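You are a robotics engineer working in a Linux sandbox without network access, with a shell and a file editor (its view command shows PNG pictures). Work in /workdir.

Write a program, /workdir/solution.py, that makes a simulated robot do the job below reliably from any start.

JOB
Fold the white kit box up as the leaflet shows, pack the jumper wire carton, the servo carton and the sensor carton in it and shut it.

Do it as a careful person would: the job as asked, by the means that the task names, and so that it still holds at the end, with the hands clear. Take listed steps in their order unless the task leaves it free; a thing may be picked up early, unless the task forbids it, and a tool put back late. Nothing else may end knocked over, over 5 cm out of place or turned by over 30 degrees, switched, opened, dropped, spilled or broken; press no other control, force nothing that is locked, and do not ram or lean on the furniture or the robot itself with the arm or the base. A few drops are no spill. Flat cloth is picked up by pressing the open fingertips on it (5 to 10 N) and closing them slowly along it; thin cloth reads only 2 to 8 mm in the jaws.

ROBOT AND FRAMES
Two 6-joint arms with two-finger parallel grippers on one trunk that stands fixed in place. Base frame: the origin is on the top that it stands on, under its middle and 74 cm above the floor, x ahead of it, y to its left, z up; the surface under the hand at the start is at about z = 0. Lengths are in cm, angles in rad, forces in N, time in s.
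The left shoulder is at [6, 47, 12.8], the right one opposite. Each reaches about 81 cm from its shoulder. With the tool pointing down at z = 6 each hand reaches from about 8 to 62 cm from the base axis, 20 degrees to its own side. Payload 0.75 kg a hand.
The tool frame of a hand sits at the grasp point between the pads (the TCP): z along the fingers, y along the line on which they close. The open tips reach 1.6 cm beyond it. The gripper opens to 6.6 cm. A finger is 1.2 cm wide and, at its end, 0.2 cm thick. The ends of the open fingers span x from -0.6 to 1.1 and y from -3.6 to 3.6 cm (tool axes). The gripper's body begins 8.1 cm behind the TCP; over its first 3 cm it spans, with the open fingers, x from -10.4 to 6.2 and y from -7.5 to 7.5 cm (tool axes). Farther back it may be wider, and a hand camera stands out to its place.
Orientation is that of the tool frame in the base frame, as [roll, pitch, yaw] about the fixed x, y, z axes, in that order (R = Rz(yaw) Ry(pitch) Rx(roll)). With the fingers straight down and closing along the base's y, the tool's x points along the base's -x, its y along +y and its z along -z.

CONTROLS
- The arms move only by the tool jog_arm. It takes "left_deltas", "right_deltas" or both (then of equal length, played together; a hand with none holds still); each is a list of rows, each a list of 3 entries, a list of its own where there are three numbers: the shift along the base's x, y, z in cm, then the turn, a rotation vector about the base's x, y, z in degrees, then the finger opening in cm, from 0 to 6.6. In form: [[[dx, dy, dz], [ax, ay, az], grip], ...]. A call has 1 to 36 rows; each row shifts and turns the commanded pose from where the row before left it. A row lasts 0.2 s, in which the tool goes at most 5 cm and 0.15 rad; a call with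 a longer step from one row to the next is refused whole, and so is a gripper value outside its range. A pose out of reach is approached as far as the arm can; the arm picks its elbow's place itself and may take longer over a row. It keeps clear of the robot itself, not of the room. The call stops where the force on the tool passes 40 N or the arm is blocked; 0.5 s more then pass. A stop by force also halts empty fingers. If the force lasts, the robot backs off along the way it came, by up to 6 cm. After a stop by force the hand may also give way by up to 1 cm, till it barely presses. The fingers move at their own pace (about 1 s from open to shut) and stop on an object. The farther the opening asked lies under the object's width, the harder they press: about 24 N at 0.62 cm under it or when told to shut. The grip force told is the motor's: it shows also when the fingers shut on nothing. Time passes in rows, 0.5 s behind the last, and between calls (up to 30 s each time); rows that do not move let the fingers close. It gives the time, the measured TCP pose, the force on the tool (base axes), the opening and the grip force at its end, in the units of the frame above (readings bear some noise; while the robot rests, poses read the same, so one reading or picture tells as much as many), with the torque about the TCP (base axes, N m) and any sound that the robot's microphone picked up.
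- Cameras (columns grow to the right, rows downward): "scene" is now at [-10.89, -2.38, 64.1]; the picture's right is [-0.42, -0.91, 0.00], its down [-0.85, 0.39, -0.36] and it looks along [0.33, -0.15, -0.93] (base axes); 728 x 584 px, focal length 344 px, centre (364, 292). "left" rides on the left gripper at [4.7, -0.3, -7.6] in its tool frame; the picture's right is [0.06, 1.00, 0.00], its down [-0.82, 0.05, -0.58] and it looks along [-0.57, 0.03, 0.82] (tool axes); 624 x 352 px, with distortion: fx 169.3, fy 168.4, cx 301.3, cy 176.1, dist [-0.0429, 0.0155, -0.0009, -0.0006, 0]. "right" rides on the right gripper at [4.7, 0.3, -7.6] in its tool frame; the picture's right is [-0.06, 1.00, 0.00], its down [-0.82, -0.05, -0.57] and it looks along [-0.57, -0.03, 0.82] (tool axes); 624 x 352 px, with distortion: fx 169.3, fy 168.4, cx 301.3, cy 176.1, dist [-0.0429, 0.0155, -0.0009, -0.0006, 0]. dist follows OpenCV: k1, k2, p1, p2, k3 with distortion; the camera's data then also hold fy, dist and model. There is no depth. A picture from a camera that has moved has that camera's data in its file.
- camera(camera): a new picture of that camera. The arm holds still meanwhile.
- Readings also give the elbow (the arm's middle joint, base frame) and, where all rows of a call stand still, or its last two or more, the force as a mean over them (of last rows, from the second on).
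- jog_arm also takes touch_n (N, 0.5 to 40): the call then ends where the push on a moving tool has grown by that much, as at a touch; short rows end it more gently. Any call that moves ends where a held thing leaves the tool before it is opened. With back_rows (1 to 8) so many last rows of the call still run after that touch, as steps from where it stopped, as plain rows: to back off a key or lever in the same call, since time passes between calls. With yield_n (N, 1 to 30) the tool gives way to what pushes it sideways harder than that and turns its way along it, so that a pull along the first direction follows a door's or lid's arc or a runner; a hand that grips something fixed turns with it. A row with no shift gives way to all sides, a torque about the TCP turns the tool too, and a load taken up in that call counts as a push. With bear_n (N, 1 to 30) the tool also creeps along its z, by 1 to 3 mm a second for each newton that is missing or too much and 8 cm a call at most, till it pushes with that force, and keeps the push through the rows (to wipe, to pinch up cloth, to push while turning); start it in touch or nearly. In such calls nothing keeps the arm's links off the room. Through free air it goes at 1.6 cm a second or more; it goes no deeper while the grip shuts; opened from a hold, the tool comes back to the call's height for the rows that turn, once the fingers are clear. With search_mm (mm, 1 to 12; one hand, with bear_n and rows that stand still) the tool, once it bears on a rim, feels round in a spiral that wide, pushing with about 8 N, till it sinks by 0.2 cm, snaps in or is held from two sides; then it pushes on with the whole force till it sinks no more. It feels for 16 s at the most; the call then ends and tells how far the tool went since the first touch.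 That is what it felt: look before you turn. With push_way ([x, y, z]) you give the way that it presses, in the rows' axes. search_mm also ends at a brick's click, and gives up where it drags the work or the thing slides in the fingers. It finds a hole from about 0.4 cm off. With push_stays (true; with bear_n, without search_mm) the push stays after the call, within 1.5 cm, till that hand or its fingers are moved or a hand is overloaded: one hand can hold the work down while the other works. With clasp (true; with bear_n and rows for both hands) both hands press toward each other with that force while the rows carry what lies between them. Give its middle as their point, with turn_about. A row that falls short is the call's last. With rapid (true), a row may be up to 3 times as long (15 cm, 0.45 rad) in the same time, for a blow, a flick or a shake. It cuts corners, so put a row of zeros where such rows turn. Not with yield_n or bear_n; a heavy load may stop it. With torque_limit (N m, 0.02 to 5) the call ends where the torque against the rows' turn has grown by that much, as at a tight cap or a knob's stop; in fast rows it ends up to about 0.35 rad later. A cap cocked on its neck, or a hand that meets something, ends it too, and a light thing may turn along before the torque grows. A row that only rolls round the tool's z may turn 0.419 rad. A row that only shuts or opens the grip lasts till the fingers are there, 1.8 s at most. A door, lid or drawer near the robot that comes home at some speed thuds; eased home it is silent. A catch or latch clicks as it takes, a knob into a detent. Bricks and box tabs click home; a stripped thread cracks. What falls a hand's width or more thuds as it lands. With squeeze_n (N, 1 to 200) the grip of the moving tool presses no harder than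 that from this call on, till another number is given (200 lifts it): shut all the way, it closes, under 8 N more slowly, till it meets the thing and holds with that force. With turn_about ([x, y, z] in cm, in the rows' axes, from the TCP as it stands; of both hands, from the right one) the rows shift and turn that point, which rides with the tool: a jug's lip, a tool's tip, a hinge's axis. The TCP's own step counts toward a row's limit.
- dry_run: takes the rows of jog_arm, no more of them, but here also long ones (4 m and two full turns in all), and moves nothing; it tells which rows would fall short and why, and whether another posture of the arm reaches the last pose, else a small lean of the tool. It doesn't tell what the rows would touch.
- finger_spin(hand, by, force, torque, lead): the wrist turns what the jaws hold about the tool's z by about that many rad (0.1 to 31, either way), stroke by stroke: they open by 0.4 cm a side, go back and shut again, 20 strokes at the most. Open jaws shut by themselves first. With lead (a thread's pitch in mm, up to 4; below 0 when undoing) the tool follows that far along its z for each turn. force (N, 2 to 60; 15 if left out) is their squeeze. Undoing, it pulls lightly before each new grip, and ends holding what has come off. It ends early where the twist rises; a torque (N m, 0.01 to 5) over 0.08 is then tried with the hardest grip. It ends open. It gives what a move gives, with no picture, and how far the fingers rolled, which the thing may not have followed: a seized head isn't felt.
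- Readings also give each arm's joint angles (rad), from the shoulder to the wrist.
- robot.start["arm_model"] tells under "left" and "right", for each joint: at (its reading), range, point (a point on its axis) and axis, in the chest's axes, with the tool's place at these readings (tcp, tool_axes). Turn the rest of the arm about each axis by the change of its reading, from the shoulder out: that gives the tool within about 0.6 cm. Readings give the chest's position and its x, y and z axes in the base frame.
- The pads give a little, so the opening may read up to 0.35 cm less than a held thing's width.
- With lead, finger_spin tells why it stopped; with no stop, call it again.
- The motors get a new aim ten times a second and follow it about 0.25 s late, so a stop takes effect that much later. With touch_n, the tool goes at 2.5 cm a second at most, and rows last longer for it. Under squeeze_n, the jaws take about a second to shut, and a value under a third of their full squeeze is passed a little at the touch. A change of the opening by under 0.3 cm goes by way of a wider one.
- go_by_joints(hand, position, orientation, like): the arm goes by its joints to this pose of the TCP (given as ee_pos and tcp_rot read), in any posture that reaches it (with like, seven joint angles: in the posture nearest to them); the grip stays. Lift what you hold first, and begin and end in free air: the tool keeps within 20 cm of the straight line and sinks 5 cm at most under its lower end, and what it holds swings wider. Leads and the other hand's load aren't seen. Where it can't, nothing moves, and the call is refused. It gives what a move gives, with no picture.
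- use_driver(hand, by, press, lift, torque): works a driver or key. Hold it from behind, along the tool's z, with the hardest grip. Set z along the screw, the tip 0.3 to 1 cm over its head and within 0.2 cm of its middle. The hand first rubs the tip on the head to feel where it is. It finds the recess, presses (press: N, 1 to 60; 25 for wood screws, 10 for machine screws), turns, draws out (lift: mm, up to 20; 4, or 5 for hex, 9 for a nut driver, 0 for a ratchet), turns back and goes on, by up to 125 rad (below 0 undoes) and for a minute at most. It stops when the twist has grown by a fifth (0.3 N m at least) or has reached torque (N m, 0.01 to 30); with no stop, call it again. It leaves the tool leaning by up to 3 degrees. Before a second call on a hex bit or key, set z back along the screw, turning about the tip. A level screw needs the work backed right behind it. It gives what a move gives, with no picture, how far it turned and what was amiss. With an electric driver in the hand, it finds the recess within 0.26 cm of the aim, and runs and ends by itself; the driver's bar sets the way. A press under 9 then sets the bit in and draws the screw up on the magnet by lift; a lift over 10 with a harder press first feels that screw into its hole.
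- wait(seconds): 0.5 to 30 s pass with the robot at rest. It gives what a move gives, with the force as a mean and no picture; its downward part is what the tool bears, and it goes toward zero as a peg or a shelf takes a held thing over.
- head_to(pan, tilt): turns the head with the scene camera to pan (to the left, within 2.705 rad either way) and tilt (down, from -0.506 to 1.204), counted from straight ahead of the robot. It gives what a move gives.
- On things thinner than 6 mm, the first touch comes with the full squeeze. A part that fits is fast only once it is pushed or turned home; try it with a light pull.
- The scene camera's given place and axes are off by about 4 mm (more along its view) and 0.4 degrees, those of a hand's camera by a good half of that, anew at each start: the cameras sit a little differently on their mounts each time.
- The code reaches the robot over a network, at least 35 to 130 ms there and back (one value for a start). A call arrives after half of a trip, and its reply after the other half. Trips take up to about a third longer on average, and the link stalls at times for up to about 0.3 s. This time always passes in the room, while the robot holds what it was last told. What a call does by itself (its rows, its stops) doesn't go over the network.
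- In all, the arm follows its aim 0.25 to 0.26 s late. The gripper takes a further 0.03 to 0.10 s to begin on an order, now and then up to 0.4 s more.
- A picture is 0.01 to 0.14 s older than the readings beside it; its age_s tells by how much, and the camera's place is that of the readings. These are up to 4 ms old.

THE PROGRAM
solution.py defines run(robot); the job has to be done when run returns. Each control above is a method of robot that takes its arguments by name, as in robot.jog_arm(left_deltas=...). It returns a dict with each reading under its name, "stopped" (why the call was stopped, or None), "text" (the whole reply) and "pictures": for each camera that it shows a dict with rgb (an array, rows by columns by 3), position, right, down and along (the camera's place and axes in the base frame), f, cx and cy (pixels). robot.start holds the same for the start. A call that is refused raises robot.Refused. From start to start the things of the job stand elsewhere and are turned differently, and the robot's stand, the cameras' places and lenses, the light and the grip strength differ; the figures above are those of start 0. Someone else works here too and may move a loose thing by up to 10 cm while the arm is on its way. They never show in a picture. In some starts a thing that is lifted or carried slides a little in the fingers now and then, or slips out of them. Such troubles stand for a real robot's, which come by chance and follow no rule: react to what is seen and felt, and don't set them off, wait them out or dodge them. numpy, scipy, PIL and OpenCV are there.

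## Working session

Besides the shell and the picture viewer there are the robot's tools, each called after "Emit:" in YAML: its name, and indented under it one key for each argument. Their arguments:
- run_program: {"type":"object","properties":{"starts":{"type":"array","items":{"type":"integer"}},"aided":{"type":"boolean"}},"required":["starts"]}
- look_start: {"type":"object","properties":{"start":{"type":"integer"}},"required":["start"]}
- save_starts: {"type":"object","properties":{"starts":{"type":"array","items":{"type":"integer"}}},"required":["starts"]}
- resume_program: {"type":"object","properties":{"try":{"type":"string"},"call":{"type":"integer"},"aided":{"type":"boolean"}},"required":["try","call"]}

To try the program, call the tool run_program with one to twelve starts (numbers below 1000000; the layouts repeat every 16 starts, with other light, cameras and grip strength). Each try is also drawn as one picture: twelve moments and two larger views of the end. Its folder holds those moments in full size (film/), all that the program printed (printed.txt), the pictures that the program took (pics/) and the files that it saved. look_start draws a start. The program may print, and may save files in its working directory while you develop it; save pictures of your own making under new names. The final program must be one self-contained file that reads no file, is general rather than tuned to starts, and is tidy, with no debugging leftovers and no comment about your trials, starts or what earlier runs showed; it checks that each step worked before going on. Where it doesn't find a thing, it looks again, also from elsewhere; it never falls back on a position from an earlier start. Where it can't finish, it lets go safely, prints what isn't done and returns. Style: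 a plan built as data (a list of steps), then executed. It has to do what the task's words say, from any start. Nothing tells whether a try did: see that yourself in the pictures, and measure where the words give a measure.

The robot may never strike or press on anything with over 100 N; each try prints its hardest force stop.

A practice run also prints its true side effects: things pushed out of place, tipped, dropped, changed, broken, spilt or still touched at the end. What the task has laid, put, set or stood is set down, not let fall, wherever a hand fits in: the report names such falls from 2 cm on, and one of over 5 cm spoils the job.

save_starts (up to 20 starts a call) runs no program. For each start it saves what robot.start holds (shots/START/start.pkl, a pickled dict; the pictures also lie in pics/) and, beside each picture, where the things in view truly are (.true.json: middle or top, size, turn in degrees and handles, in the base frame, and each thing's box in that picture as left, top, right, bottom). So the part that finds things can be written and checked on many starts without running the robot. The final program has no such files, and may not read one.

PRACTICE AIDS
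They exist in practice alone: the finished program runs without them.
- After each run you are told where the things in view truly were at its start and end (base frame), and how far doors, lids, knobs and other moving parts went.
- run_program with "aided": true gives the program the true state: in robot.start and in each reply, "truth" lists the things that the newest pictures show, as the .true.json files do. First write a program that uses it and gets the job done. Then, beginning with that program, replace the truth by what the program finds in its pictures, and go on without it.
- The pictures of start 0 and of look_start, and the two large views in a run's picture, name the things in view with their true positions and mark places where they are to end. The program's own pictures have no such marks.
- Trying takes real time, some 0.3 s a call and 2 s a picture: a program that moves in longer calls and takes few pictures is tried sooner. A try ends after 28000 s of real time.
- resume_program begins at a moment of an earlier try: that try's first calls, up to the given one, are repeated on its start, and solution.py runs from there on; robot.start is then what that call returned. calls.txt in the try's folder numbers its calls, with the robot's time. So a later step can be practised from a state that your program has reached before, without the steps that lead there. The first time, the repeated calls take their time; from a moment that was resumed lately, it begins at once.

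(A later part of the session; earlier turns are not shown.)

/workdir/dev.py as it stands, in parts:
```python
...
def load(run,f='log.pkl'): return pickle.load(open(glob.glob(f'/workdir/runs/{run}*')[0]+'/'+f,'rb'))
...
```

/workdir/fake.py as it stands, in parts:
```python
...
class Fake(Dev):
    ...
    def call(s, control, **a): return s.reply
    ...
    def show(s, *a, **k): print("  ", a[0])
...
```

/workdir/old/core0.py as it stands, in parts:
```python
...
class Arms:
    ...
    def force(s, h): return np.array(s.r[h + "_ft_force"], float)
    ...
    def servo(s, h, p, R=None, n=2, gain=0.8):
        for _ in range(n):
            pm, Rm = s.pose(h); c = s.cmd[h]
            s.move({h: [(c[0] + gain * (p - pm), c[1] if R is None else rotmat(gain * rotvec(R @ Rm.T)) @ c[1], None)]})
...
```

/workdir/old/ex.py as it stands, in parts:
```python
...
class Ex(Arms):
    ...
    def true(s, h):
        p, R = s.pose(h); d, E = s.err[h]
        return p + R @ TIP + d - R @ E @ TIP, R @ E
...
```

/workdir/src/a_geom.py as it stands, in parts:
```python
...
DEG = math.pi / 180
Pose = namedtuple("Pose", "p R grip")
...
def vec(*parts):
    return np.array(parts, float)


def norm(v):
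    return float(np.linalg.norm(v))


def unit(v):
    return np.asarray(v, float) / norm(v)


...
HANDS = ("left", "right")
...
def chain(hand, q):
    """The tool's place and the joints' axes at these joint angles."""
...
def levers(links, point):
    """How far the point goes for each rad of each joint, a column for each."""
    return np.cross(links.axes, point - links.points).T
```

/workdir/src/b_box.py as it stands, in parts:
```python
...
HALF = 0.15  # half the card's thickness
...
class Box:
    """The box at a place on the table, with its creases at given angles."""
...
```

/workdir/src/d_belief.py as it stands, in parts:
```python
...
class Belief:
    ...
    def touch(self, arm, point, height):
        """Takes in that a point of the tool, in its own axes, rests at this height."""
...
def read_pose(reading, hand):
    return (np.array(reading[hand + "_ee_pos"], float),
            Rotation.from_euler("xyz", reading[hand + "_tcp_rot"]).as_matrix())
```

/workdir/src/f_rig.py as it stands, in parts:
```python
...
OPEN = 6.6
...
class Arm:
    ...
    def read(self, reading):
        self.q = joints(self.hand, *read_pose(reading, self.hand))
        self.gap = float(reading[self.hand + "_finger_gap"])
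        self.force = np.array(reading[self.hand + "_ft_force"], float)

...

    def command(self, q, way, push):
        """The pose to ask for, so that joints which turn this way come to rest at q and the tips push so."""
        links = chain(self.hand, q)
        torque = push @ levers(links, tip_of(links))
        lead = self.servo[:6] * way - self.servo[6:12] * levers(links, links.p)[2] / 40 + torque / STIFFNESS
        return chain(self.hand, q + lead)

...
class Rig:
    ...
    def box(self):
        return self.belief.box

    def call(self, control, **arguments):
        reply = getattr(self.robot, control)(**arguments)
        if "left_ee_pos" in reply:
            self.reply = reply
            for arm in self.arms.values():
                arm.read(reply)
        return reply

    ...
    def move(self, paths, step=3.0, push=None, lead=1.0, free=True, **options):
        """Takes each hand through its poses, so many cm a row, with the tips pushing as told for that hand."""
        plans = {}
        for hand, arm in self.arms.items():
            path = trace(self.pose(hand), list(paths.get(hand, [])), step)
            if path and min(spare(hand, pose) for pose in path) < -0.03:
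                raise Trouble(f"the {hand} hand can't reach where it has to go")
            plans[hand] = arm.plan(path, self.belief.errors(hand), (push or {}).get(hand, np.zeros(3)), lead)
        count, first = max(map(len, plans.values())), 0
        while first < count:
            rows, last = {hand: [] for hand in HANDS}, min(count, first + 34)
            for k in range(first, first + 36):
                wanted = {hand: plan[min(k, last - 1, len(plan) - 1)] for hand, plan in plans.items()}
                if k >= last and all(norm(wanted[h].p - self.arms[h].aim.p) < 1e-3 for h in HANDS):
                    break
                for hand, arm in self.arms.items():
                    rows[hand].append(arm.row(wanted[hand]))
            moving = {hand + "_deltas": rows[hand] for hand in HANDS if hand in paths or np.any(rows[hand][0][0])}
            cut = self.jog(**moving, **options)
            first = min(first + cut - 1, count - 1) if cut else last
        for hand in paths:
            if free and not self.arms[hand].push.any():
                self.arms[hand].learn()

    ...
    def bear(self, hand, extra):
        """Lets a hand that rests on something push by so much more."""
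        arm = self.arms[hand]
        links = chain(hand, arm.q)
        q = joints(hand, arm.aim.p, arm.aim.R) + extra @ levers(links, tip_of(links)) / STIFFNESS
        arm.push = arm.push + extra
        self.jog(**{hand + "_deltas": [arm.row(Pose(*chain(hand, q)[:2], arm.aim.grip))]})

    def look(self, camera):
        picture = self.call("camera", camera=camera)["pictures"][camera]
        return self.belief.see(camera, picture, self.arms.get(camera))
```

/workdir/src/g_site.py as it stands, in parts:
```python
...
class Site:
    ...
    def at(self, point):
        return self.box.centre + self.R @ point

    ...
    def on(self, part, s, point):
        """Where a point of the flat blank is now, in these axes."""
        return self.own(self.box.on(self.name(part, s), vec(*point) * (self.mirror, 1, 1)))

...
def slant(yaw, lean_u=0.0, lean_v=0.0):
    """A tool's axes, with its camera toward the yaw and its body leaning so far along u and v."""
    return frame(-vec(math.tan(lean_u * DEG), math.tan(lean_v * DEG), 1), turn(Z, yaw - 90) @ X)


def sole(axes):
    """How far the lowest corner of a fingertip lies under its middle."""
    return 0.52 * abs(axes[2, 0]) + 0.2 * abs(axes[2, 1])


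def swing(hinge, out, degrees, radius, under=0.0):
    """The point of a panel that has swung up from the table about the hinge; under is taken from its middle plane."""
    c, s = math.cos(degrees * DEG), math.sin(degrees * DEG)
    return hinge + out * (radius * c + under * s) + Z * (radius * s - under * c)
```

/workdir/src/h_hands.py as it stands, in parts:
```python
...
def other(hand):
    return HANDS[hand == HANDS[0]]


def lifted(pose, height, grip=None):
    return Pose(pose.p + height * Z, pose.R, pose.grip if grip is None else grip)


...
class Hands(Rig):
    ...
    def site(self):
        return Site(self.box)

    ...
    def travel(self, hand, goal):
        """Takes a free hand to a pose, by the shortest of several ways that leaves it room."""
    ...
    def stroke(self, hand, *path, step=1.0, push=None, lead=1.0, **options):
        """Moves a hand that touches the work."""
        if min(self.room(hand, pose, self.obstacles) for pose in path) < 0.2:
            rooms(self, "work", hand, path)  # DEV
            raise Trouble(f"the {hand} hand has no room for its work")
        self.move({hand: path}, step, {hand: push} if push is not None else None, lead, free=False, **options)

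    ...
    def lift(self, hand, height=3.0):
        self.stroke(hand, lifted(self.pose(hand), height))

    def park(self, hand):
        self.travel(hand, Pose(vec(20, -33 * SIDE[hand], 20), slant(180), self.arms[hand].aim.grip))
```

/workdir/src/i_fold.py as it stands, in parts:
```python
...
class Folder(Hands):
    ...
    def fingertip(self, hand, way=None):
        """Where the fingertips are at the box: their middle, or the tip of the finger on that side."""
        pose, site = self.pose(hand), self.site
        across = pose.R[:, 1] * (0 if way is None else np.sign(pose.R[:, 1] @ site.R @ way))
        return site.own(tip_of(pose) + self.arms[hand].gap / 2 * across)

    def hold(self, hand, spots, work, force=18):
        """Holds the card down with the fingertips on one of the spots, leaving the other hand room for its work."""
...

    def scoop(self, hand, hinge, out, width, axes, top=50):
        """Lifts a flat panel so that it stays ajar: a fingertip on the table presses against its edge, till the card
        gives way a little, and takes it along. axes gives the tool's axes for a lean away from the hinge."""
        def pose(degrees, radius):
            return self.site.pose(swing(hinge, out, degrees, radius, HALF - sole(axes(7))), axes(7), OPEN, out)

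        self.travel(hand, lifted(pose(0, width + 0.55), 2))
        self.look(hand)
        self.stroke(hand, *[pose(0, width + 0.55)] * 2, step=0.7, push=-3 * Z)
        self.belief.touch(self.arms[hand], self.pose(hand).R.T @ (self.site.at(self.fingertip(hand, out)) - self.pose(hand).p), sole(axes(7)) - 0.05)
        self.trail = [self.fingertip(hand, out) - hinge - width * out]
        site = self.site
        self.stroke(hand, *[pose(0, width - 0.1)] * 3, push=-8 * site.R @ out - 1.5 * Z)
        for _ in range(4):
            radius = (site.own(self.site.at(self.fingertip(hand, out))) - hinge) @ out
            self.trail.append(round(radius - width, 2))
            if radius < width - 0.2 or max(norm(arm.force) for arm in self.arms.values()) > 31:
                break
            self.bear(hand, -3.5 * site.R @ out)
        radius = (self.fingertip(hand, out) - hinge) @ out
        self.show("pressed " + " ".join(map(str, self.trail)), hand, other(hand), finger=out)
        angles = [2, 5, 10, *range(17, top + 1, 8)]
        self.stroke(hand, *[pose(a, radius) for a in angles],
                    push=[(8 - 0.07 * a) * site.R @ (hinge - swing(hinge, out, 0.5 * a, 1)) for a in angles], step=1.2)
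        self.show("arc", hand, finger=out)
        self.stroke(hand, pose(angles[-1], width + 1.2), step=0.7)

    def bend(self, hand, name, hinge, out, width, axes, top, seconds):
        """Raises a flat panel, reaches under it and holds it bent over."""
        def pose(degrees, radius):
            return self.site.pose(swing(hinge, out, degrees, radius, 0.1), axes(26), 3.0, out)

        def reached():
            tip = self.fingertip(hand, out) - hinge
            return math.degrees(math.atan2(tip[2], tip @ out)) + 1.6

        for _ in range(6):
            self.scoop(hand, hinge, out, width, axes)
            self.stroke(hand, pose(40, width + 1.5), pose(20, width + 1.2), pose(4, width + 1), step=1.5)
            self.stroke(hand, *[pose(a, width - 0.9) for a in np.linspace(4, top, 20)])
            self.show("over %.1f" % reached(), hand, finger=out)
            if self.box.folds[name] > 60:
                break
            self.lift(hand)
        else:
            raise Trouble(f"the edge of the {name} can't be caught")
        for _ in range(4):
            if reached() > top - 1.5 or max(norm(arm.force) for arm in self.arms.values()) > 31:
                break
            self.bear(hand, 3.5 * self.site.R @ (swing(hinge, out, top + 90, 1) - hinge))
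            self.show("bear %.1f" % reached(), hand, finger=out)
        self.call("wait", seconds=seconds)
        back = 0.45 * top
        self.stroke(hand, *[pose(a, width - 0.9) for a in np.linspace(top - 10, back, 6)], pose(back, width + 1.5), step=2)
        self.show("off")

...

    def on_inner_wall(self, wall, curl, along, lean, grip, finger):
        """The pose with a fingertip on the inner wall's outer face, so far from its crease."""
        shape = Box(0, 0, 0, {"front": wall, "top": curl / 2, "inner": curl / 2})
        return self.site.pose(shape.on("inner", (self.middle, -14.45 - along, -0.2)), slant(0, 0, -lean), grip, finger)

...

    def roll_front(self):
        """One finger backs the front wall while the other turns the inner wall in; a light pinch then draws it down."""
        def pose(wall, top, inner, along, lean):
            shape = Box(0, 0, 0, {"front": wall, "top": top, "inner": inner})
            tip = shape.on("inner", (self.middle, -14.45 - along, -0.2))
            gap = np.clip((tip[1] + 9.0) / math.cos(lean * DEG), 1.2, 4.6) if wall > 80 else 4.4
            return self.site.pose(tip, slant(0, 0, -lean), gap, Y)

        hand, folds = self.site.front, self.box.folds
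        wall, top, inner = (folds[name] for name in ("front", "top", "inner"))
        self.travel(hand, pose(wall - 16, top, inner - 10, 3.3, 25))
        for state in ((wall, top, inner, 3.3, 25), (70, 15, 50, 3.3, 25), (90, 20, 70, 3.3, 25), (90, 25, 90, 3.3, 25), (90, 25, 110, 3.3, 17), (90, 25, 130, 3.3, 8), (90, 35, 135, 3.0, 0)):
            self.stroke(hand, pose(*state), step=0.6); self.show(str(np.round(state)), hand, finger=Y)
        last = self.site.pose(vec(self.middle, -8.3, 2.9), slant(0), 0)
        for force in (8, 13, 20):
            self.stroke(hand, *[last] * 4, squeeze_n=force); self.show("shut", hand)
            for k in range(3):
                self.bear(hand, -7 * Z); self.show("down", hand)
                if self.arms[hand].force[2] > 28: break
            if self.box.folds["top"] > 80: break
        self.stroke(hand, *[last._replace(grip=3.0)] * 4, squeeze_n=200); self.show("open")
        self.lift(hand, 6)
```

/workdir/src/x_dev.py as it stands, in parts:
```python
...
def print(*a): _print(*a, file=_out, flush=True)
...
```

```bash
cd /workdir; ./last
```

```text
== /workdir/runs/049_start13
resumed 433.5 433.5
#138 435s up (22.0,8.9,2.0,t0) I=35.4 F=38.2  |r [ -0.2  -15.27   9.01] F=[-1 -1 -8] g=3.0
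#140 438s [38.  4. 35.  3. 25.] (22.0,8.9,2.0,t0) F=41.7  |r [ -0.29 -14.09   6.64] F=[ -5 -11  -1] g=4.4
#141 441s [70. 15. 50.  3. 25.] (22.0,8.9,2.0,t0) I=44.8 F=79.8  |r [-0.27 -8.27  7.85] F=[ -7 -15  -2] g=4.4
#142 443s [90. 20. 70.  3. 25.] (22.0,8.9,2.0,t0) I=72.0 F=90.5  |r [-0.15 -5.02  6.24] F=[ -9 -21   4] g=4.3
#143 444s [90. 25. 90.  3. 25.] (22.0,8.9,2.0,t0) fe+=100.7 I=85.5 fe-=100.7  |r [-0.01 -5.1   5.3 ] F=[ 0 -4 14] g=4.2
#144 446s [ 90.  25. 110.   3.  17.] (22.0,8.9,2.0,t0) fe+=109.6 I=94.7 S-=88.3 fe-=108.6  |r [-0.08 -5.73  4.73] F=[ -8 -24  11] g=3.4
   ! 447.4 ['stopped in row 3 (right hand): the held thing left the tool; the commanded pose is now the measured one']
#146 449s [ 90.  25. 130.   3.   8.] (22.0,8.8,2.0,t0) S+=90.7 fe+=89.5 I=126.7 F=87.2 S-=90.6 fe-=89.5  |r [-0.09 -6.81  3.87] F=[ -5 -14   0] g=2.3
#147 450s [ 90.  35. 135.   3.   0.] (22.1,8.8,2.0,t2) I=137.7 F=90.1 B=1.9  |r [-0.19 -7.34  4.33] F=[ -5 -15  -2] g=1.6
#148 452s shut (22.1,8.8,2.0,t2)   |r [-0.2 -8.1  4.3] F=[ -7 -15   0] g=1.6
#149 453s down (22.1,8.9,2.0,t0) I=139.3 B=0.2  |r [-0.2  -8.29  3.83] F=[0 5 3] g=1.5
#150 454s down (22.1,8.9,2.0,t0)   |r [-0.19 -8.3   3.78] F=[ 2  9 12] g=1.5
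#151 455s down (22.1,8.9,2.0,t0)   |r [-0.18 -8.29  3.75] F=[ 2 10 16] g=1.5
#152 457s shut (22.1,8.9,2.0,t0)   |r [-0.22 -8.26  3.77] F=[ -6 -15  -6] g=1.4
#153 457s down (22.1,8.9,2.0,t0)   |r [-0.21 -8.28  3.75] F=[-3 -8  0] g=1.4
#154 458s down (22.1,8.9,2.0,t0)   |r [-0.2  -8.29  3.72] F=[-2 -6  6] g=1.4
#155 459s down (22.1,8.9,2.0,t0)   |r [-0.19 -8.3   3.71] F=[ 1  3 14] g=1.4
#156 460s shut (22.1,8.9,2.0,t0)   |r [-0.2  -8.27  3.79] F=[ -8 -16  -6] g=1.4
#157 461s down (22.1,8.9,2.0,t0)   |r [-0.18 -8.28  3.75] F=[2 4 4] g=1.4
#158 462s down (22.1,8.9,2.0,t0)   |r [-0.16 -8.29  3.7 ] F=[ 0  3 11] g=1.4
#159 463s down (22.1,8.9,2.0,t0)   |r [-0.16 -8.29  3.7 ] F=[-3 -7 14] g=1.4
#160 464s open (22.1,8.9,2.0,t0) I=133.9 
#170 483s done (22.0,9.0,2.0,t0) I=82.6 F=51.5 T=6.0 
```

```bash
cd /workdir; cat > /tmp/t2.py <<'E'
exec(open('/workdir/dev.py').read())
H=load(sys.argv[1],'state.pkl')
for t,d in H:
    if float(sys.argv[2])<=t<=float(sys.argv[3]):
        o=f"{t:.1f} #{d.get('calls')}"
        for h in HANDS:
            a=d['arms'][h]; c=chain(h,a['q']); aim=a['aim']; aim=aim[2] if isinstance(aim[0],str) else aim
            o+=f" | {h[0]} p={c.p} aim-p={np.array(aim[0])-c.p} F={a['force'].round()}"
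        print(o)
E
python3 /tmp/t2.py 049 443 456; grep -n "" runs/049_start13/calls.txt | sed -n 8,13p | cut -c1-400
```

```text
443.3 #142 | l p=[21.2  13.55  1.86] aim-p=[-0.09  0.46 -0.75] F=[-4.  3. 14.] | r p=[21.76  0.65  6.63] aim-p=[0.08 0.44 0.62] F=[ -8. -21.   4.]
444.5 #143 | l p=[21.21 13.55  1.85] aim-p=[-0.1   0.46 -0.74] F=[-3.  4. 17.] | r p=[21.9   0.6   5.68] aim-p=[-0.02 -0.13 -0.36] F=[ 0. -4. 14.]
445.9 #144 | l p=[21.22 13.57  1.85] aim-p=[-0.11  0.44 -0.74] F=[-3.  6. 17.] | r p=[21.82  0.48  5.6 ] aim-p=[-0.08  0.26 -0.33] F=[ -7. -24.  11.]
448.7 #146 | l p=[21.22 13.51  1.89] aim-p=[-0.11  0.5  -0.78] F=[ 2. -3.  9.] | r p=[21.81 -0.    5.19] aim-p=[-0.09  0.51 -0.25] F=[ -4. -14.   0.]
450.4 #147 | l p=[21.21 13.52  2.02] aim-p=[-0.1   0.49 -0.91] F=[ 2. -3.  9.] | r p=[21.78  0.04  5.84] aim-p=[-0.07  0.19 -0.79] F=[ -5. -16.  -2.]
452.1 #148 | l p=[21.21 13.53  2.  ] aim-p=[-0.1   0.48 -0.89] F=[ 2. -3.  9.] | r p=[21.79  0.06  5.83] aim-p=[ 0.21  0.08 -0.78] F=[ -6. -15.   0.]
453.4 #149 | l p=[21.23 13.55  1.93] aim-p=[-0.12  0.46 -0.82] F=[ 1. -2.  6.] | r p=[21.8  -0.02  5.37] aim-p=[ 0.12 -0.1  -1.16] F=[0. 5. 3.]
454.3 #150 | l p=[21.23 13.56  1.92] aim-p=[-0.12  0.45 -0.81] F=[ 1. -4.  7.] | r p=[21.81 -0.03  5.32] aim-p=[ 0.02 -0.35 -1.93] F=[ 2.  9. 12.]
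455.1 #151 | l p=[21.23 13.57  1.91] aim-p=[-0.12  0.44 -0.8 ] F=[ 1. -3.  7.] | r p=[21.82 -0.02  5.29] aim-p=[-0.08 -0.64 -2.72] F=[ 2. 10. 16.]
8:8 14.7 s jog_arm
9:9 19.7 s jog_arm
10:10 19.8 s camera
11:11 21.6 s jog_arm
12:12 22.8 s jog_arm
13:13 23.7 s jog_arm
```

```bash
cd /workdir
python3 - <<'E'
s=open('src/i_fold.py').read()
a=s.index('    def roll_front(')
new='''    def break_top(self):
        """Pushes on the narrow strip that tops the front wall, so that its lower crease gives way as well."""
        def pose(v, z):
            return self.site.pose(vec(self.middle, v, z), slant(0), 0)

        hand = self.site.front
        self.travel(hand, pose(-18, 5.8))
        for z in (5.8, 5.6, 5.4):
            self.stroke(hand, pose(-9.6, z)); self.show("before", hand)
            self.stroke(hand, pose(-7.8, z), pose(-7.8, z), step=0.5, push=8 * self.site.R @ Y); self.show(f"push {z}", hand)
            self.stroke(hand, pose(-10.2, z))
        self.stroke(hand, pose(-18, 6), step=2); self.show("off")

    def roll_front(self):
        """One finger backs the front wall while the other turns the inner wall in; a pinch then sends the tabs home."""
        def pose(wall, top, inner, along, lean):
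            shape = Box(0, 0, 0, {"front": wall, "top": top, "inner": inner})
            tip = shape.on("inner", (self.middle, -14.45 - along, -0.2))
            gap = np.clip((tip[1] + 9.3) / math.cos(lean * DEG), 1.2, 5) if wall > 80 else 4.4
            return self.site.pose(tip, slant(0, 0, -lean), gap, Y)

        hand, folds = self.site.front, self.box.folds
        wall, top, inner = (folds[name] for name in ("front", "top", "inner"))
        self.travel(hand, pose(wall - 16, top, inner - 10, 4, 25))
        for state in ((wall, top, inner, 4, 25), (70, 45, 30, 4, 25), (86, 55, 40, 3.8, 25), (86, 65, 50, 3.5, 25), (86, 70, 70, 3.2, 17), (86, 75, 85, 3.0, 8), (88, 85, 90, 3.0, 0)):
            self.stroke(hand, pose(*state), step=0.6); self.show(str(np.round(state)), hand, finger=Y)
        last = self.site.pose(vec(self.middle, -8.3, 2.2), slant(0), 0)
        self.stroke(hand, *[last] * 4); self.show("shut", hand)
        self.bear(hand, -8 * Z); self.show("down", hand)
        self.stroke(hand, *[last._replace(grip=3.0)] * 4); self.show("open")
        self.lift(hand, 6)
'''
open('src/i_fold.py','w').write(s[:a]+new)
s=open('src/f_rig.py').read()
s=s.replace('''        for hand, arm in self.arms.items():
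            arm.aim, arm.known = Pose(*read_pose(self.reply, hand), arm.aim.grip), False
''','''        for arm in self.arms.values():
            arm.stopped()
''')
s=s.replace('''    def command(self, q, way, push):''','''    def stopped(self):
        """After a stop the command is where the tool was; unless it leans on something, it has sagged since."""
        links = chain(self.hand, self.q)
        sag = self.servo[6:12] * levers(links, links.p)[2] / 40
        sunk = np.sign(sag) * np.maximum(np.abs(sag) - self.servo[:6] / 2, 0) * (self.push[2] > -5)
        self.aim, self.known = Pose(*chain(self.hand, self.q - sunk)[:2], self.aim.grip), False

    def command(self, q, way, push):''')
open('src/f_rig.py','w').write(s)
E
cat > exp/e17.py <<'E'
def experiment(A):
    S = A.site; F, L = S.front, S.back
    A.lift(F, 4); A.look(F); A.show("up", F); A.break_top(); A.look(F); A.roll_front(); A.look(F); A.park(F); A.lift(L); A.park(L); A.look("scene"); A.show("done")
E
cp runs/044_start13/state.pkl state.pkl; ./mk e17; python3 fake.py e17 044 434 2>&1 | tail -3
```

```text
   open
   done
ok 0.6 s
```

Emit:
resume_program:
  try: "044_start13"
  call: 135
  aided: true

```text
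start 13: the program ran to its end; ended at 441 s after 5 calls; force stops 1, the hardest at 40 N; side effects: pack box is still touched; pack box roll is still touched; pack box inner is still touched; picture: runs/050_start13/film.png
truly, at the start (base frame, cm): white kit box middle [18.2, 14.4, 0.2], turned -1.0 degrees; jumper wire carton middle [11.3, -16.4, 0.9], turned -61.0 degrees; white kit box inside top [18.2, 14.6, 0.3], turned -1.0 degrees; servo carton middle [1.3, -18.0, 1.0], turned -139.0 degrees; sensor carton middle [31.7, -15.8, 1.0], turned 161.0 degrees; box leaflet middle [48.7, 17.8, 13.3], turned -70.0 degrees; white kit box right side middle [29.9, 14.3, 0.2], turned to 0.0 degrees (shut 90.0, open 0.0); white kit box right front ear middle [29.8, 3.0, 0.2], turned to -0.0 degrees (shut 90.0, open 0.0); white kit box inner wall middle [18.0, -2.5, 0.2], turned to -0.0 degrees (shut 90.0, open 0.0); white kit box right back ear middle [30.1, 25.5, 0.2], turned to 0.0 degrees (shut 90.0, open 0.0); white kit box front wall middle [18.1, 3.2, 0.2], turned to -0.0 degrees (shut 90.0, open 0.0); white kit box wall top middle [18.0, 0.3, 0.2], turned to -0.0 degrees (shut 90.0, open 0.0); white kit box back wall middle [18.4, 25.7, 0.2], turned to -0.0 degrees (shut 90.0, open 0.0); label printer power button middle [48.1, -40.2, 8.3], slid to -0.0 (shut 0.0, open 0.2); white kit box right lid wing middle [29.2, 36.6, 0.2], turned to 0.0 degrees (shut 90.0, open 0.0); white kit box left side middle [6.5, 14.6, 0.2], turned to 0.0 degrees (shut 90.0, open 0.0)
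truly, at the end (base frame, cm): white kit box middle [22.1, 9.1, 0.2], turned 2.0 degrees; jumper wire carton middle [11.3, -16.4, 0.9], turned -61.0 degrees; white kit box inside top [22.1, 9.3, 0.3], turned 2.0 degrees; servo carton middle [1.3, -18.0, 1.0], turned -139.0 degrees; sensor carton middle [31.7, -15.8, 1.0], turned 161.0 degrees; white kit box wall top middle [22.4, 0.6, 5.6], turned to 11.6 degrees (shut 90.0, open 0.0); white kit box inner wall middle [22.3, 2.8, 7.3], turned to 44.2 degrees (shut 90.0, open 0.0); white kit box front wall middle [22.4, 0.5, 2.7], turned to 90.9 degrees (shut 90.0, open 0.0); white kit box back wall middle [21.7, 20.3, 0.2], turned to 0.0 degrees (shut 90.0, open 0.0); white kit box left back ear middle [15.4, 17.3, 2.8], turned to 89.3 degrees (shut 90.0, open 0.0); white kit box right back ear middle [28.1, 17.7, 2.7], turned to 89.3 degrees (shut 90.0, open 0.0); white kit box left side middle [12.8, 8.8, 2.7], turned to 87.8 degrees (shut 90.0, open 0.0); white kit box right side middle [31.2, 9.4, 2.7], turned to 89.6 degrees (shut 90.0, open 0.0); white kit box lid middle [21.3, 31.0, 0.2], turned to -0.1 degrees (shut 90.0, open 0.0); white kit box left lid wing middle [10.7, 31.0, 0.2], turned to 0.3 degrees (shut 90.0, open 0.0); white kit box lid flap middle [21.0, 41.3, 0.2], turned to 0.0 degrees (shut 90.0, open 0.0)
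truly, parts that move: white kit box right side turns from 90 (shut) to 0 (open) degrees: 0 at the start, 0 to 90 on the way, 89.6 at the end; white kit box right front ear turns from 90 (shut) to 0 (open) degrees: -0 at the start, -0 to 104.5 on the way, 104.5 at the end; white kit box inner wall turns from 90 (shut) to 0 (open) degrees: -0 at the start, -0 to 44.2 on the way, 44.2 at the end; white kit box right back ear turns from 90 (shut) to 0 (open) degrees: 0 at the start, 0 to 89.3 on the way, 89.3 at the end; white kit box front wall turns from 90 (shut) to 0 (open) degrees: -0 at the start, -0 to 91 on the way, 90.9 at the end; white kit box wall top turns from 90 (shut) to 0 (open) degrees: -0 at the start, -0 to 11.6 on the way, 11.6 at the end; white kit box back wall turns from 90 (shut) to 0 (open) degrees: -0 at the start, -0 to 0.2 on the way, 0 at the end; label printer power button slides from 0 (shut) to 2 (open) mm: -0 at the start, -0 to -0 on the way, -0 at the end
```

```bash
cd /workdir; ./last
```

```text
== /workdir/runs/050_start13
resumed 433.5 433.5
#138 435s up (22.0,8.9,2.0,t0) I=35.4 F=38.2  |r [ -0.2  -15.27   9.01] F=[-1 -1 -8] g=3.0
#140 440s before (22.0,8.9,2.0,t0) I=43.6 F=83.4  |r [-0.16 -9.67  5.81] F=[ -5 -18   0] g=0.0
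   ! 441.2 ['stopped in row 5 (right hand): the force on the tool passed its limit at 40 N (the readings are from after the stop); the commanded pose is now the me']
.py", line 880, in stroke
    self.move({hand: path}, step, {hand: push} if push is not None else None, lead, free=False, **options)
  File "solution.py", line 1151, in move
    ok = super().move(*a, **k); s.mark(); return ok
  File "solution.py", line 718, in move
    cut = self.jog(**moving, **options)
  File "solution.py", line 735, in jog
    raise Trouble(f"a move was stopped ({stopped})")
<run_path>.Trouble: a move was stopped (stopped in row 5 (right hand): the force on the tool passed its limit at 40 N (the readings are from after the stop); the commanded pose is now the measured one)
```

```bash
cd /workdir; grep -l "ajar" runs/*/out.txt | while read f; do echo "== $f"; grep -A14 "pressed.*-19\.\|pressed.*-18\." $f | cut -c1-170 | head -16; done
```

```text
== runs/025_start13/out.txt
== runs/025_start7/out.txt
== runs/038_start13/out.txt
#139 401s pressed [-0.04 -0.66 -0.15] 0.16 0.14 0.13 0.11 (20.6,11.1,2.0,t0) S+=81.3 fe+=89.4 be+=81.6 S-=83.4 be-=89.3 fe-=81.2  |r [ -0.05 -19.36  -0.02] F=[ -5 -32   5
#140 403s arc (20.6,11.1,2.0,t0) S+=81.3 fe+=89.4 I=10.4 be+=81.6 F=4.5 T=10.8 S-=83.4 be-=89.3 fe-=81.2  |r [ -0.12 -18.86   2.67] F=[ -5 -26   0] g=6.6
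#142 407s ajar (20.6,11.1,2.0,t0) S+=81.3 fe+=89.4 be+=81.6 S-=83.4 be-=89.3 fe-=81.1 
#143 408s [0 5] (20.6,11.1,2.0,t0) S+=81.3 fe+=89.4 be+=81.6 S-=83.4 be-=89.3 fe-=81.1  |r [  0.09 -19.3    0.08] F=[ -9 -26   7] g=3.2
#144 409s [ 8 14] (20.6,11.1,2.0,t0) S+=81.3 fe+=89.4 be+=81.6 S-=83.4 be-=89.3 fe-=81.1  |r [  0.   -18.22   2.22] F=[-1 -2 -7] g=3.0
#145 410s [20 25] (20.6,11.1,2.0,t0) S+=81.3 fe+=89.4 be+=81.6 S-=83.4 be-=89.3 fe-=81.1  |r [ -0.1  -17.08   4.81] F=[-1 -1 -9] g=3.0
#146 412s [41 43] (20.6,11.1,2.0,t0) S+=81.3 fe+=89.4 be+=81.6 S-=83.4 be-=89.3 fe-=81.1  |r [ -0.2  -13.47   7.84] F=[ -6 -13  -2] g=3.0
#147 414s [60 60] (20.6,11.1,2.0,t0) S+=81.3 fe+=89.4 be+=81.6 S-=83.4 be-=89.3 fe-=81.1  |r [-0.01 -9.54  8.74] F=[ -6 -14  -2] g=3.0
#148 415s [80 78] (20.6,11.1,2.0,t0) S+=81.3 fe+=89.4 be+=81.6 S-=83.4 be-=89.3 fe-=81.1  |r [-0.12 -5.77  7.46] F=[ -6 -17  -2] g=3.0
#149 416s [92 95] (20.6,11.1,2.0,t0) S+=81.3 fe+=89.4 be+=81.6 S-=83.4 be-=89.3 fe-=81.1  |r [-0.08 -4.07  5.52] F=[ -5 -16   0] g=3.0
#158 426s pressed [-0.11 -0.76 -0.17] 0.15 0.14 0.13 0.12 (20.6,11.1,2.0,t0) S+=81.3 fe+=89.4 be+=81.6 S-=83.4 be-=89.3 fe-=81.1  |r [ -0.22 -19.35  -0.02] F=[ -4 -35   4
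#159 428s arc (20.7,11.1,2.0,t0) S+=81.3 fe+=89.4 I=11.5 be+=81.6 F=5.6 T=11.9 S-=83.4 be-=89.3 fe-=81.1  |r [ -0.36 -18.72   2.87] F=[ -8 -26   1] g=6.6
#161 432s ajar (20.7,11.1,2.0,t0) S+=81.3 fe+=89.4 be+=81.6 S-=83.4 be-=89.3 fe-=81.1 
#162 433s [0 5] (20.7,11.1,2.0,t0) S+=81.3 fe+=89.4 be+=81.6 S-=83.4 be-=89.3 fe-=81.1  |r [  0.06 -19.28   0.08] F=[ -9 -26   8] g=3.1
#163 434s [ 8 14] (20.7,11.1,2.0,t0) S+=81.3 fe+=89.4 I=4.8 be+=81.6 F=2.9 T=5.1 S-=83.4 be-=89.3 fe-=81.1  |r [  0.03 -19.15   1.54] F=[ -1 -14  -9] g=3.1
#164 435s [20 25] (20.7,11.1,2.0,t0) S+=81.3 fe+=89.4 be+=81.6 S-=83.4 be-=89.3 fe-=81.1  |r [ -0.06 -17.18   4.83] F=[ 0 -1 -9] g=3.0
== runs/039_start13/out.txt
#139 401s pressed [-0.08 -0.66 -0.16] -0.09 -0.11 -0.12 -0.13 (20.6,11.1,2.0,t0) S+=81.3 fe+=89.4 be+=81.6 S-=83.4 be-=89.3 fe-=81.2  |r [ -0.11 -19.37  -0.02] F=[ -5 -34
#140 404s arc (20.6,11.1,2.0,t0) I=22.3 T=55.1  |r [ -0.15 -15.32   5.38] F=[ -7 -20   5] g=6.6
#142 408s ajar (20.6,11.1,2.0,t0) I=5.0 T=16.5 
#143 413s over (20.6,11.1,2.0,t0) S+=82.5 fe+=100.0 I=21.6 F=88.3 T=60.8 fe-=99.5  |r [-0.02 -3.93  6.39] F=[ -5 -14   3] g=3.0
#145 420s off (20.6,11.1,2.0,t0) S+=81.3 fe+=89.5 I=8.2 F=34.3 T=29.1 fe-=81.2 
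#148 423s (np.float64(34.226879955991016), np.float64(36.869090503575244)) (20.6,11.1,2.0,t0) F=39.4 T=27.9  |r [  0.   -14.56   6.59] F=[ -4 -11  -1] g=4.4
#149 426s (70, 72) (20.7,11.1,2.0,t0) F=82.5 T=36.4 S-=81.2 fe-=88.0  |r [-0.05 -7.97  7.68] F=[ -7 -15  -2] g=4.4
#150 428s (90, 90) (20.7,11.1,2.0,t0) fe+=99.3 I=24.5 F=91.5 T=50.5 fe-=99.3  |r [ 0.22 -4.88  6.52] F=[ -8 -22   5] g=4.4
#151 430s (90, 110) (20.7,11.1,2.0,t0) I=29.5  |r [ 0.23 -4.81  6.21] F=[ 1 -6 19] g=4.5
#152 431s (90, 135) (20.7,11.1,3.0,t0) fe+=97.7 I=57.4 T=41.9 S-=82.4 fe-=97.6  |r [ 0.23 -5.52  5.23] F=[ -9 -29  16] g=3.5
#153 433s (90, 160) (20.7,11.1,3.0,t0) S+=83.6 fe+=93.1 I=87.6 T=37.2 fe-=93.0  |r [ 0.2  -6.47  4.49] F=[ -9 -29  18] g=2.5
#154 435s (90, 180) (20.7,11.1,3.0,t0) S+=85.1 fe+=91.7 I=105.5 S-=85.1 fe-=91.7  |r [ 0.2  -7.11  4.13] F=[ -6 -19  16] g=1.8
#155 437s shut (20.7,11.1,3.0,t0) S+=86.4 I=113.0 T=45.2 S-=86.4  |r [ 0.18 -8.23  3.97] F=[ 1 -1 28] g=1.3
#156 439s open (20.7,11.1,3.0,t0) fe+=89.5 I=103.2 F=88.8 T=53.9 fe-=89.5 
#159 448s done (20.7,11.1,3.0,t0) S+=81.3 fe+=88.2 I=59.9 F=51.8 T=33.8 S-=84.3 fe-=82.9 
== runs/044_start13/out.txt
#129 415s pressed [-0.05 -0.47 -0.15] 0.03 0.01 -0.02 -0.04 (22.0,8.9,2.0,t0)   |r [ -0.39 -19.44  -0.01] F=[ -4 -34   7] g=6.6 |l [-0.24  4.2   0.52] F=[-4  8 20] g=0.0
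#130 418s arc (22.0,8.9,2.0,t0) I=67.4 T=15.9  |r [ -0.36 -15.19   5.11] F=[ -6 -18   2] g=6.6
#132 421s ajar (22.0,8.9,2.0,t0) I=23.1 T=1.6 
#133 427s over (22.0,8.9,2.0,t0) I=76.2 F=90.5 T=16.8  |r [-0.14 -4.09  5.69] F=[ -6 -16   3] g=3.0
#135 434s off (22.0,8.9,2.0,t0) I=37.2 F=34.0 T=4.4 
#138 437s (np.float64(33.985569667308496), np.float64(41.307385224680615)) (22.0,8.9,2.0,t0) I=35.3 F=40.7  |r [ -0.32 -14.23   6.41] F=[ -6 -10  -1] g=4.4
#139 440s (70, 72) (22.0,8.9,2.0,t0) I=45.2 F=84.5 T=6.5  |r [-0.28 -7.77  7.56] F=[ -6 -15  -1] g=4.4
#140 442s (90, 90) (22.0,8.9,2.0,t0) fe+=99.3 I=72.8 F=90.8 T=12.8 fe-=99.3  |r [-0.19 -4.83  6.17] F=[ -8 -23   6] g=4.5
#141 443s (90, 110) (22.0,8.9,2.0,t0) fe+=105.0 I=84.7 T=14.5 fe-=105.1  |r [-0.14 -4.85  5.24] F=[ 1 -5 16] g=4.5
#142 444s (90, 135) (22.0,8.9,2.0,t0) fe+=110.5 I=93.9 T=17.2 S-=88.4 fe-=109.0  |r [-0.1  -5.47  4.6 ] F=[ -9 -30  14] g=3.6
#143 446s (90, 160) (22.0,8.9,2.0,t0) S+=90.7 fe+=91.5 I=134.6 T=13.7 S-=90.7 fe-=91.4  |r [ 0.05 -6.74  2.82] F=[ -6 -22   8] g=2.3
#144 448s (90, 180) (22.0,8.9,2.0,t0) fe+=90.2 I=132.9 T=30.6 fe-=90.2  |r [ 0.04 -7.48  2.49] F=[ -5 -18   8] g=1.5
#145 449s shut (22.0,8.9,2.0,t0) I=129.1 T=41.9  |r [ 0.03 -8.4   2.48] F=[ -5 -19   9] g=1.1
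#146 450s open (22.0,8.9,2.0,t0) I=123.2 F=88.9 T=30.3 
#149 459s done (22.1,8.9,2.0,t0) I=57.2 F=40.6 T=12.7 
```

```bash
cd /workdir
python3 - <<'E'
s=open('src/i_fold.py').read()
a=s.index('    def scoop('); b=s.index('    def bend(')
new='''    def scoop(self, hand, edge, pushes, out, axes):
        """Lifts a flat panel so that it stays ajar: a fingertip on the table presses against its edge, till the card
        gives way a little, and takes it along the given places of the edge, pushing as told at each."""
        def pose(point):
            return self.site.pose(point + (sole(axes) - HALF) * Z, axes, OPEN, out)

        start = pose(edge[0] + 0.55 * out)
        self.travel(hand, lifted(start, 2))
        self.look(hand)
        self.stroke(hand, *[pose(edge[0] + 0.55 * out)] * 2, step=0.7, push=-3 * Z)
        self.belief.touch(self.arms[hand], self.pose(hand).R.T @ (self.site.at(self.fingertip(hand, out)) - self.pose(hand).p), sole(axes) - 0.05)
        self.trail = [self.fingertip(hand, out) - edge[0]]
        way = self.site.R @ out
        self.stroke(hand, *[pose(edge[0] - 0.1 * out)] * 3, push=-8 * way - 1.5 * Z)
        for _ in range(4):
            depth = (self.fingertip(hand, out) - edge[0]) @ out
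            self.trail.append(round(depth, 2))
            if depth < -0.2 or max(norm(arm.force) for arm in self.arms.values()) > 31:
                break
            self.bear(hand, -3.5 * way)
        depth = (self.fingertip(hand, out) - edge[0]) @ out
        self.show("pressed " + " ".join(map(str, self.trail)), hand, other(hand), finger=out)
        self.stroke(hand, *[pose(point + depth * out) for point in edge[1:]], push=pushes @ self.site.R.T, step=1.2)
        self.show("arc", hand, finger=out)
        self.stroke(hand, pose(edge[-1] + 1.3 * unit(edge[-1] - edge[0] + 6 * out)), step=0.7)

'''
s=s[:a]+new+s[b:]
s=s.replace('''            self.scoop(hand, hinge, out, width, axes)
''','''            self.scoop(hand, [swing(hinge, out, a, width) for a in [0] + angles],
                       np.array([(8 - 0.07 * a) * (hinge - swing(hinge, out, 0.5 * a, 1)) for a in angles]), out, axes(7))
''').replace('''        for _ in range(6):
            self.scoop(hand, [swing''','''        angles = [2, 5, 10, 17, 25, 33, 41, 49]
        for _ in range(6):
            self.scoop(hand, [swing''')
a=s.index('    def on_inner_wall('); b=s.index('    def roll_front(')
new='''    def on_front(self, wall, top, inner, along, under=0.2):
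        """The point on the inner wall's outer face, so far from its crease."""
        return Box(0, 0, 0, {"front": wall, "top": top, "inner": inner}).on("inner", (self.middle, -14.45 - along, -under))

    def raise_front(self):
        """The finger lets the wall lift early, so that the crease under the top strip gives way before the other."""
        def pose(point, lean=24, grip=3.0):
            return self.site.pose(point, slant(0, 0, -lean), grip, -Y)

        hand, self.middle = self.site.front, 0
        self.hold(self.site.back, [(0, 2), (0, 4)], [pose(vec(0, -8.9, 2.5), 0, 1), pose(self.on_front(92, 75, 20, 3.9))])
        self.middle = self.fingertip(self.site.back)[0]
        lift = [(0, 0, 0), (0, 1, 1), (0, 2.5, 2.5), (0, 5, 5), (1, 9, 9), (4, 13, 13), (9, 20, 14), (15, 32, 14), (22, 48, 14), (28, 62, 14)]
        edge = [self.on_front(*state, 4.95, 0) for state in lift]
        states = [(0, 5, 2), (8, 14, 4), (20, 22, 8), (41, 34, 12), (60, 48, 14), (76, 62, 14), (86, 72, 14)]
        for _ in range(3):
            self.scoop(hand, edge, np.outer([8, 8, 7, 4, 1, 0, 0, 0, 0], Y), -Y, slant(0, 0, -7))
            self.stroke(hand, *[pose(vec(self.middle, v, z)) for v, z in ((-17, 9.5), (-20.5, 5.5), (-20.6, 0.7))], step=2)
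            self.show("ajar")
            self.stroke(hand, *[pose(self.on_front(*state, 3.8)) for state in states]); self.show("over", hand, finger=-Y)
            if self.box.folds["front"] > 40:
                break
            self.lift(hand)
        self.call("wait", seconds=3)
        self.stroke(hand, *[pose(self.on_front(*state, 3.8)) for state in states[:1:-1]], step=1.5)
        self.lift(hand, 4)
        self.show("off")

'''
s=s[:a]+new+s[b:]
s=s.replace('''((wall, top, inner, 4, 25), (70, 45, 30, 4, 25), (86, 55, 40, 3.8, 25), (86, 65, 50, 3.5, 25), (86, 70, 70, 3.2, 17), (86, 75, 85, 3.0, 8), (88, 85, 90, 3.0, 0))''','''((wall, top, inner, 4, 25), (70, 55, 12, 4, 25), (86, 80, 15, 3.8, 25), (86, 95, 25, 3.5, 25), (86, 95, 48, 3.2, 17), (86, 95, 68, 3.0, 8), (88, 92, 85, 3.0, 0))''')
s=s.replace("pose(wall - 16, top, inner - 10, 4, 25)","pose(wall - 16, top - 10, inner, 4, 25)")
open('src/i_fold.py','w').write(s)
E
cat > exp/e17.py <<'E'
def experiment(A):
    S = A.site; F, L = S.front, S.back
    A.raise_front(); A.look(F); A.roll_front(); A.look(F); A.park(F); A.lift(L); A.park(L); A.look("scene"); A.show("done")
E
cp runs/044_start13/state.pkl state.pkl; ./mk e17; python3 fake.py e17 044 398 2>&1 | tail -3
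```

```text
   open
   done
ok 1.1 s
```

Emit:
resume_program:
  try: "044_start13"
  call: 119
  aided: true

```text
start 13: the program ran to its end; ended at 484 s after 44 calls; force stops 1, the hardest at 40 N; side effects: pack box is still touched; picture: runs/051_start13/film.png
truly, at the start (base frame, cm): white kit box middle [18.2, 14.4, 0.2], turned -1.0 degrees; jumper wire carton middle [11.3, -16.4, 0.9], turned -61.0 degrees; white kit box inside top [18.2, 14.6, 0.3], turned -1.0 degrees; servo carton middle [1.3, -18.0, 1.0], turned -139.0 degrees; sensor carton middle [31.7, -15.8, 1.0], turned 161.0 degrees; box leaflet middle [48.7, 17.8, 13.3], turned -70.0 degrees; white kit box right side middle [29.9, 14.3, 0.2], turned to 0.0 degrees (shut 90.0, open 0.0); white kit box right front ear middle [29.8, 3.0, 0.2], turned to -0.0 degrees (shut 90.0, open 0.0); white kit box inner wall middle [18.0, -2.5, 0.2], turned to -0.0 degrees (shut 90.0, open 0.0); white kit box right back ear middle [30.1, 25.5, 0.2], turned to 0.0 degrees (shut 90.0, open 0.0); white kit box front wall middle [18.1, 3.2, 0.2], turned to -0.0 degrees (shut 90.0, open 0.0); white kit box wall top middle [18.0, 0.3, 0.2], turned to -0.0 degrees (shut 90.0, open 0.0); white kit box back wall middle [18.4, 25.7, 0.2], turned to -0.0 degrees (shut 90.0, open 0.0); label printer power button middle [48.1, -40.2, 8.3], slid to -0.0 (shut 0.0, open 0.2); white kit box right lid wing middle [29.2, 36.6, 0.2], turned to 0.0 degrees (shut 90.0, open 0.0); white kit box left side middle [6.5, 14.6, 0.2], turned to 0.0 degrees (shut 90.0, open 0.0)
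truly, at the end (base frame, cm): white kit box middle [22.0, 9.0, 0.2], turned 2.0 degrees; jumper wire carton middle [11.3, -16.4, 0.9], turned -61.0 degrees; white kit box inside top [21.9, 9.2, 0.3], turned 2.0 degrees; servo carton middle [1.3, -18.0, 1.0], turned -139.0 degrees; sensor carton middle [31.7, -15.8, 1.0], turned 161.0 degrees; white kit box inner wall middle [22.4, -8.0, 0.4], turned to 1.2 degrees (shut 90.0, open 0.0); white kit box wall top middle [22.3, -5.1, 0.2], turned to 1.2 degrees (shut 90.0, open 0.0); white kit box right back ear middle [28.0, 17.5, 2.7], turned to 89.3 degrees (shut 90.0, open 0.0); white kit box back wall middle [21.6, 20.2, 0.2], turned to 0.0 degrees (shut 90.0, open 0.0); white kit box left back ear middle [15.3, 17.2, 2.8], turned to 89.2 degrees (shut 90.0, open 0.0); white kit box right side middle [31.1, 9.2, 2.7], turned to 90.0 degrees (shut 90.0, open 0.0); white kit box front wall middle [22.3, -2.2, 0.2], turned to 0.6 degrees (shut 90.0, open 0.0); white kit box left side middle [12.7, 8.7, 2.7], turned to 88.2 degrees (shut 90.0, open 0.0); white kit box right front ear middle [28.4, 0.9, 2.7], turned to 90.4 degrees (shut 90.0, open 0.0); white kit box left front ear middle [15.9, 0.5, 2.8], turned to 90.9 degrees (shut 90.0, open 0.0); white kit box lid middle [21.3, 30.9, 0.2], turned to -0.0 degrees (shut 90.0, open 0.0)
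truly, parts that move: white kit box right side turns from 90 (shut) to 0 (open) degrees: 0 at the start, 0 to 93.5 on the way, 90 at the end; white kit box right front ear turns from 90 (shut) to 0 (open) degrees: -0 at the start, -44.1 to 151.3 on the way, 90.4 at the end; white kit box inner wall turns from 90 (shut) to 0 (open) degrees: -0 at the start, -0.8 to 1.2 on the way, 1.2 at the end; white kit box right back ear turns from 90 (shut) to 0 (open) degrees: 0 at the start, -45.1 to 149.8 on the way, 89.3 at the end; white kit box front wall turns from 90 (shut) to 0 (open) degrees: -0 at the start, -0 to 0.7 on the way, 0.6 at the end; white kit box wall top turns from 90 (shut) to 0 (open) degrees: -0 at the start, -0.7 to 1.2 on the way, 1.2 at the end; white kit box back wall turns from 90 (shut) to 0 (open) degrees: -0 at the start, -0.6 to 0.3 on the way, 0 at the end; label printer power button slides from 0 (shut) to 2 (open) mm: -0 at the start, -0 to -0 on the way, -0 at the end
```

```bash
cd /workdir; ./last
```

```text
== /workdir/runs/051_start13
resumed 397.7 397.9
   hold room 1.3 [-0.    2.    0.59]
#127 414s pressed [-0.04 -0.52 -0.14] 0.07 0.05 0.02 (21.9,9.0,2.0,t0)   |r [ -0.19 -19.42  -0.02] F=[ -6 -32   9] g=6.6 |l [-0.1   2.11  0.47] F=[-1  6 19] g=0.0
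#128 417s arc (21.9,9.0,2.0,t0)   |r [ -0.23 -12.01   7.69] F=[ -6 -16  -4] g=6.6
#130 421s ajar (21.9,9.0,2.0,t0)  
#131 427s over (21.9,9.0,2.0,t0)   |r [-0.2  -4.58  6.23] F=[ -6 -15  -1] g=3.0
#140 436s pressed [ 0.06 -0.65 -0.16] 0.06 0.05 0.03 0.0 (21.9,9.0,2.0,t0)   |r [ -0.16 -19.38  -0.  ] F=[ -2 -35   8] g=6.6 |l [-0.07  2.15  0.47] F=[-1  8 21] g=0.0
#141 440s arc (21.9,9.0,2.0,t0)   |r [ -0.16 -12.07   7.74] F=[ -6 -16  -4] g=6.6
#143 444s ajar (21.9,9.0,2.0,t0)  
#144 449s over (21.9,9.0,2.0,t0)   |r [-0.07 -4.73  6.18] F=[ -5 -14   0] g=3.0
#153 459s pressed [-0.01 -0.61 -0.17] 0.02 0.01 -0.01 -0.02 (21.9,9.1,2.0,t0)   |r [ -0.25 -19.46   0.01] F=[ -6 -38   7] g=6.6 |l [-0.05  2.07  0.47] F=[-1  8 21] g=0.0
#154 462s arc (21.9,9.1,2.0,t0)   |r [ -0.14 -12.14   7.65] F=[ -6 -16  -4] g=6.6
#156 466s ajar (21.9,9.1,2.0,t0)  
#157 472s over (21.9,9.1,2.0,t0)   |r [-0.13 -4.79  6.13] F=[ -5 -14   0] g=3.0
#161 482s off (21.9,9.0,2.0,t0)  
   ! 483.7 ['stopped in row 6 (right hand): the force on the tool passed its limit at 40 N (the readings are from after the stop); the commanded pose is now the me']
avel(hand, pose(wall - 16, top - 10, inner, 4, 25))
  File "solution.py", line 870, in travel
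    self.move({hand: best[1]}, step=4)
  File "solution.py", line 1144, in move
    ok = super().move(*a, **k); s.mark(); return ok
  File "solution.py", line 718, in move
    cut = self.jog(**moving, **options)
  File "solution.py", line 735, in jog
    raise Trouble(f"a move was stopped ({stopped})")
<run_path>.Trouble: a move was stopped (stopped in row 6 (right hand): the force on the tool passed its limit at 40 N (the readings are from after the stop); the commanded pose is now the measured one)
```

```bash
cd /workdir; cat > exp/e18.py <<'E'
def experiment(A):
    S = A.site; F, L = S.front, S.back; hand = F; out = -Y; axes = slant(0, 0, -7); A.middle = 0
    A.hold(L, [(0, 4)], [A.site.pose(vec(0, -8.9, 2.5), slant(0), 1, -Y)]); A.middle = A.fingertip(L)[0]
    pose = lambda point: A.site.pose(point + (sole(axes) - HALF) * Z, axes, OPEN, out)
    edge = [A.on_front(*st, 4.95, 0) for st in [(0, 0, 0), (0, 1, 1), (0, 2.5, 2.5), (0, 5, 5), (1, 9, 9)]]
    for k, (pre, bears, pushes) in enumerate([(8, 0, (8, 8, 8, 6)), (8, 2, (8, 8, 7, 4)), (8, 2, (15, 14, 11, 7)), (14, 0, (14, 14, 11, 7))] * 3):
        A.travel(hand, lifted(pose(edge[0] + 0.55 * out), 2))
        if k % 4 == 0: A.look(hand)
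        A.stroke(hand, *[pose(edge[0] + 0.55 * out)] * 2, step=0.7, push=-3 * Z); f0 = A.arms[hand].force.round()
        way = A.site.R @ out
        A.stroke(hand, *[pose(edge[0] - 0.1 * out)] * 3, push=-pre * way - 1.5 * Z)
        for _ in range(bears): A.bear(hand, -3.5 * way)
        depth = (A.fingertip(hand, out) - edge[0]) @ out; f1 = A.arms[hand].force.round()
        A.stroke(hand, *[pose(p + depth * out) for p in edge[1:]], push=np.outer(pushes, -way), step=1.2)
        print(pre, bears, pushes, f0, f1, "depth %.2f" % depth, "end", A.fingertip(hand, out) - edge[-1], A.arms[hand].force.round(), [A.true[n] for n in ("front", "top", "inner")])
        A.stroke(hand, pose(edge[-1] + 1.3 * out), step=0.7)
    print(A.arms[F].servo[:12] / DEG)
E
cp runs/044_start13/state.pkl state.pkl; ./mk e18
```

```text
(no output)
```

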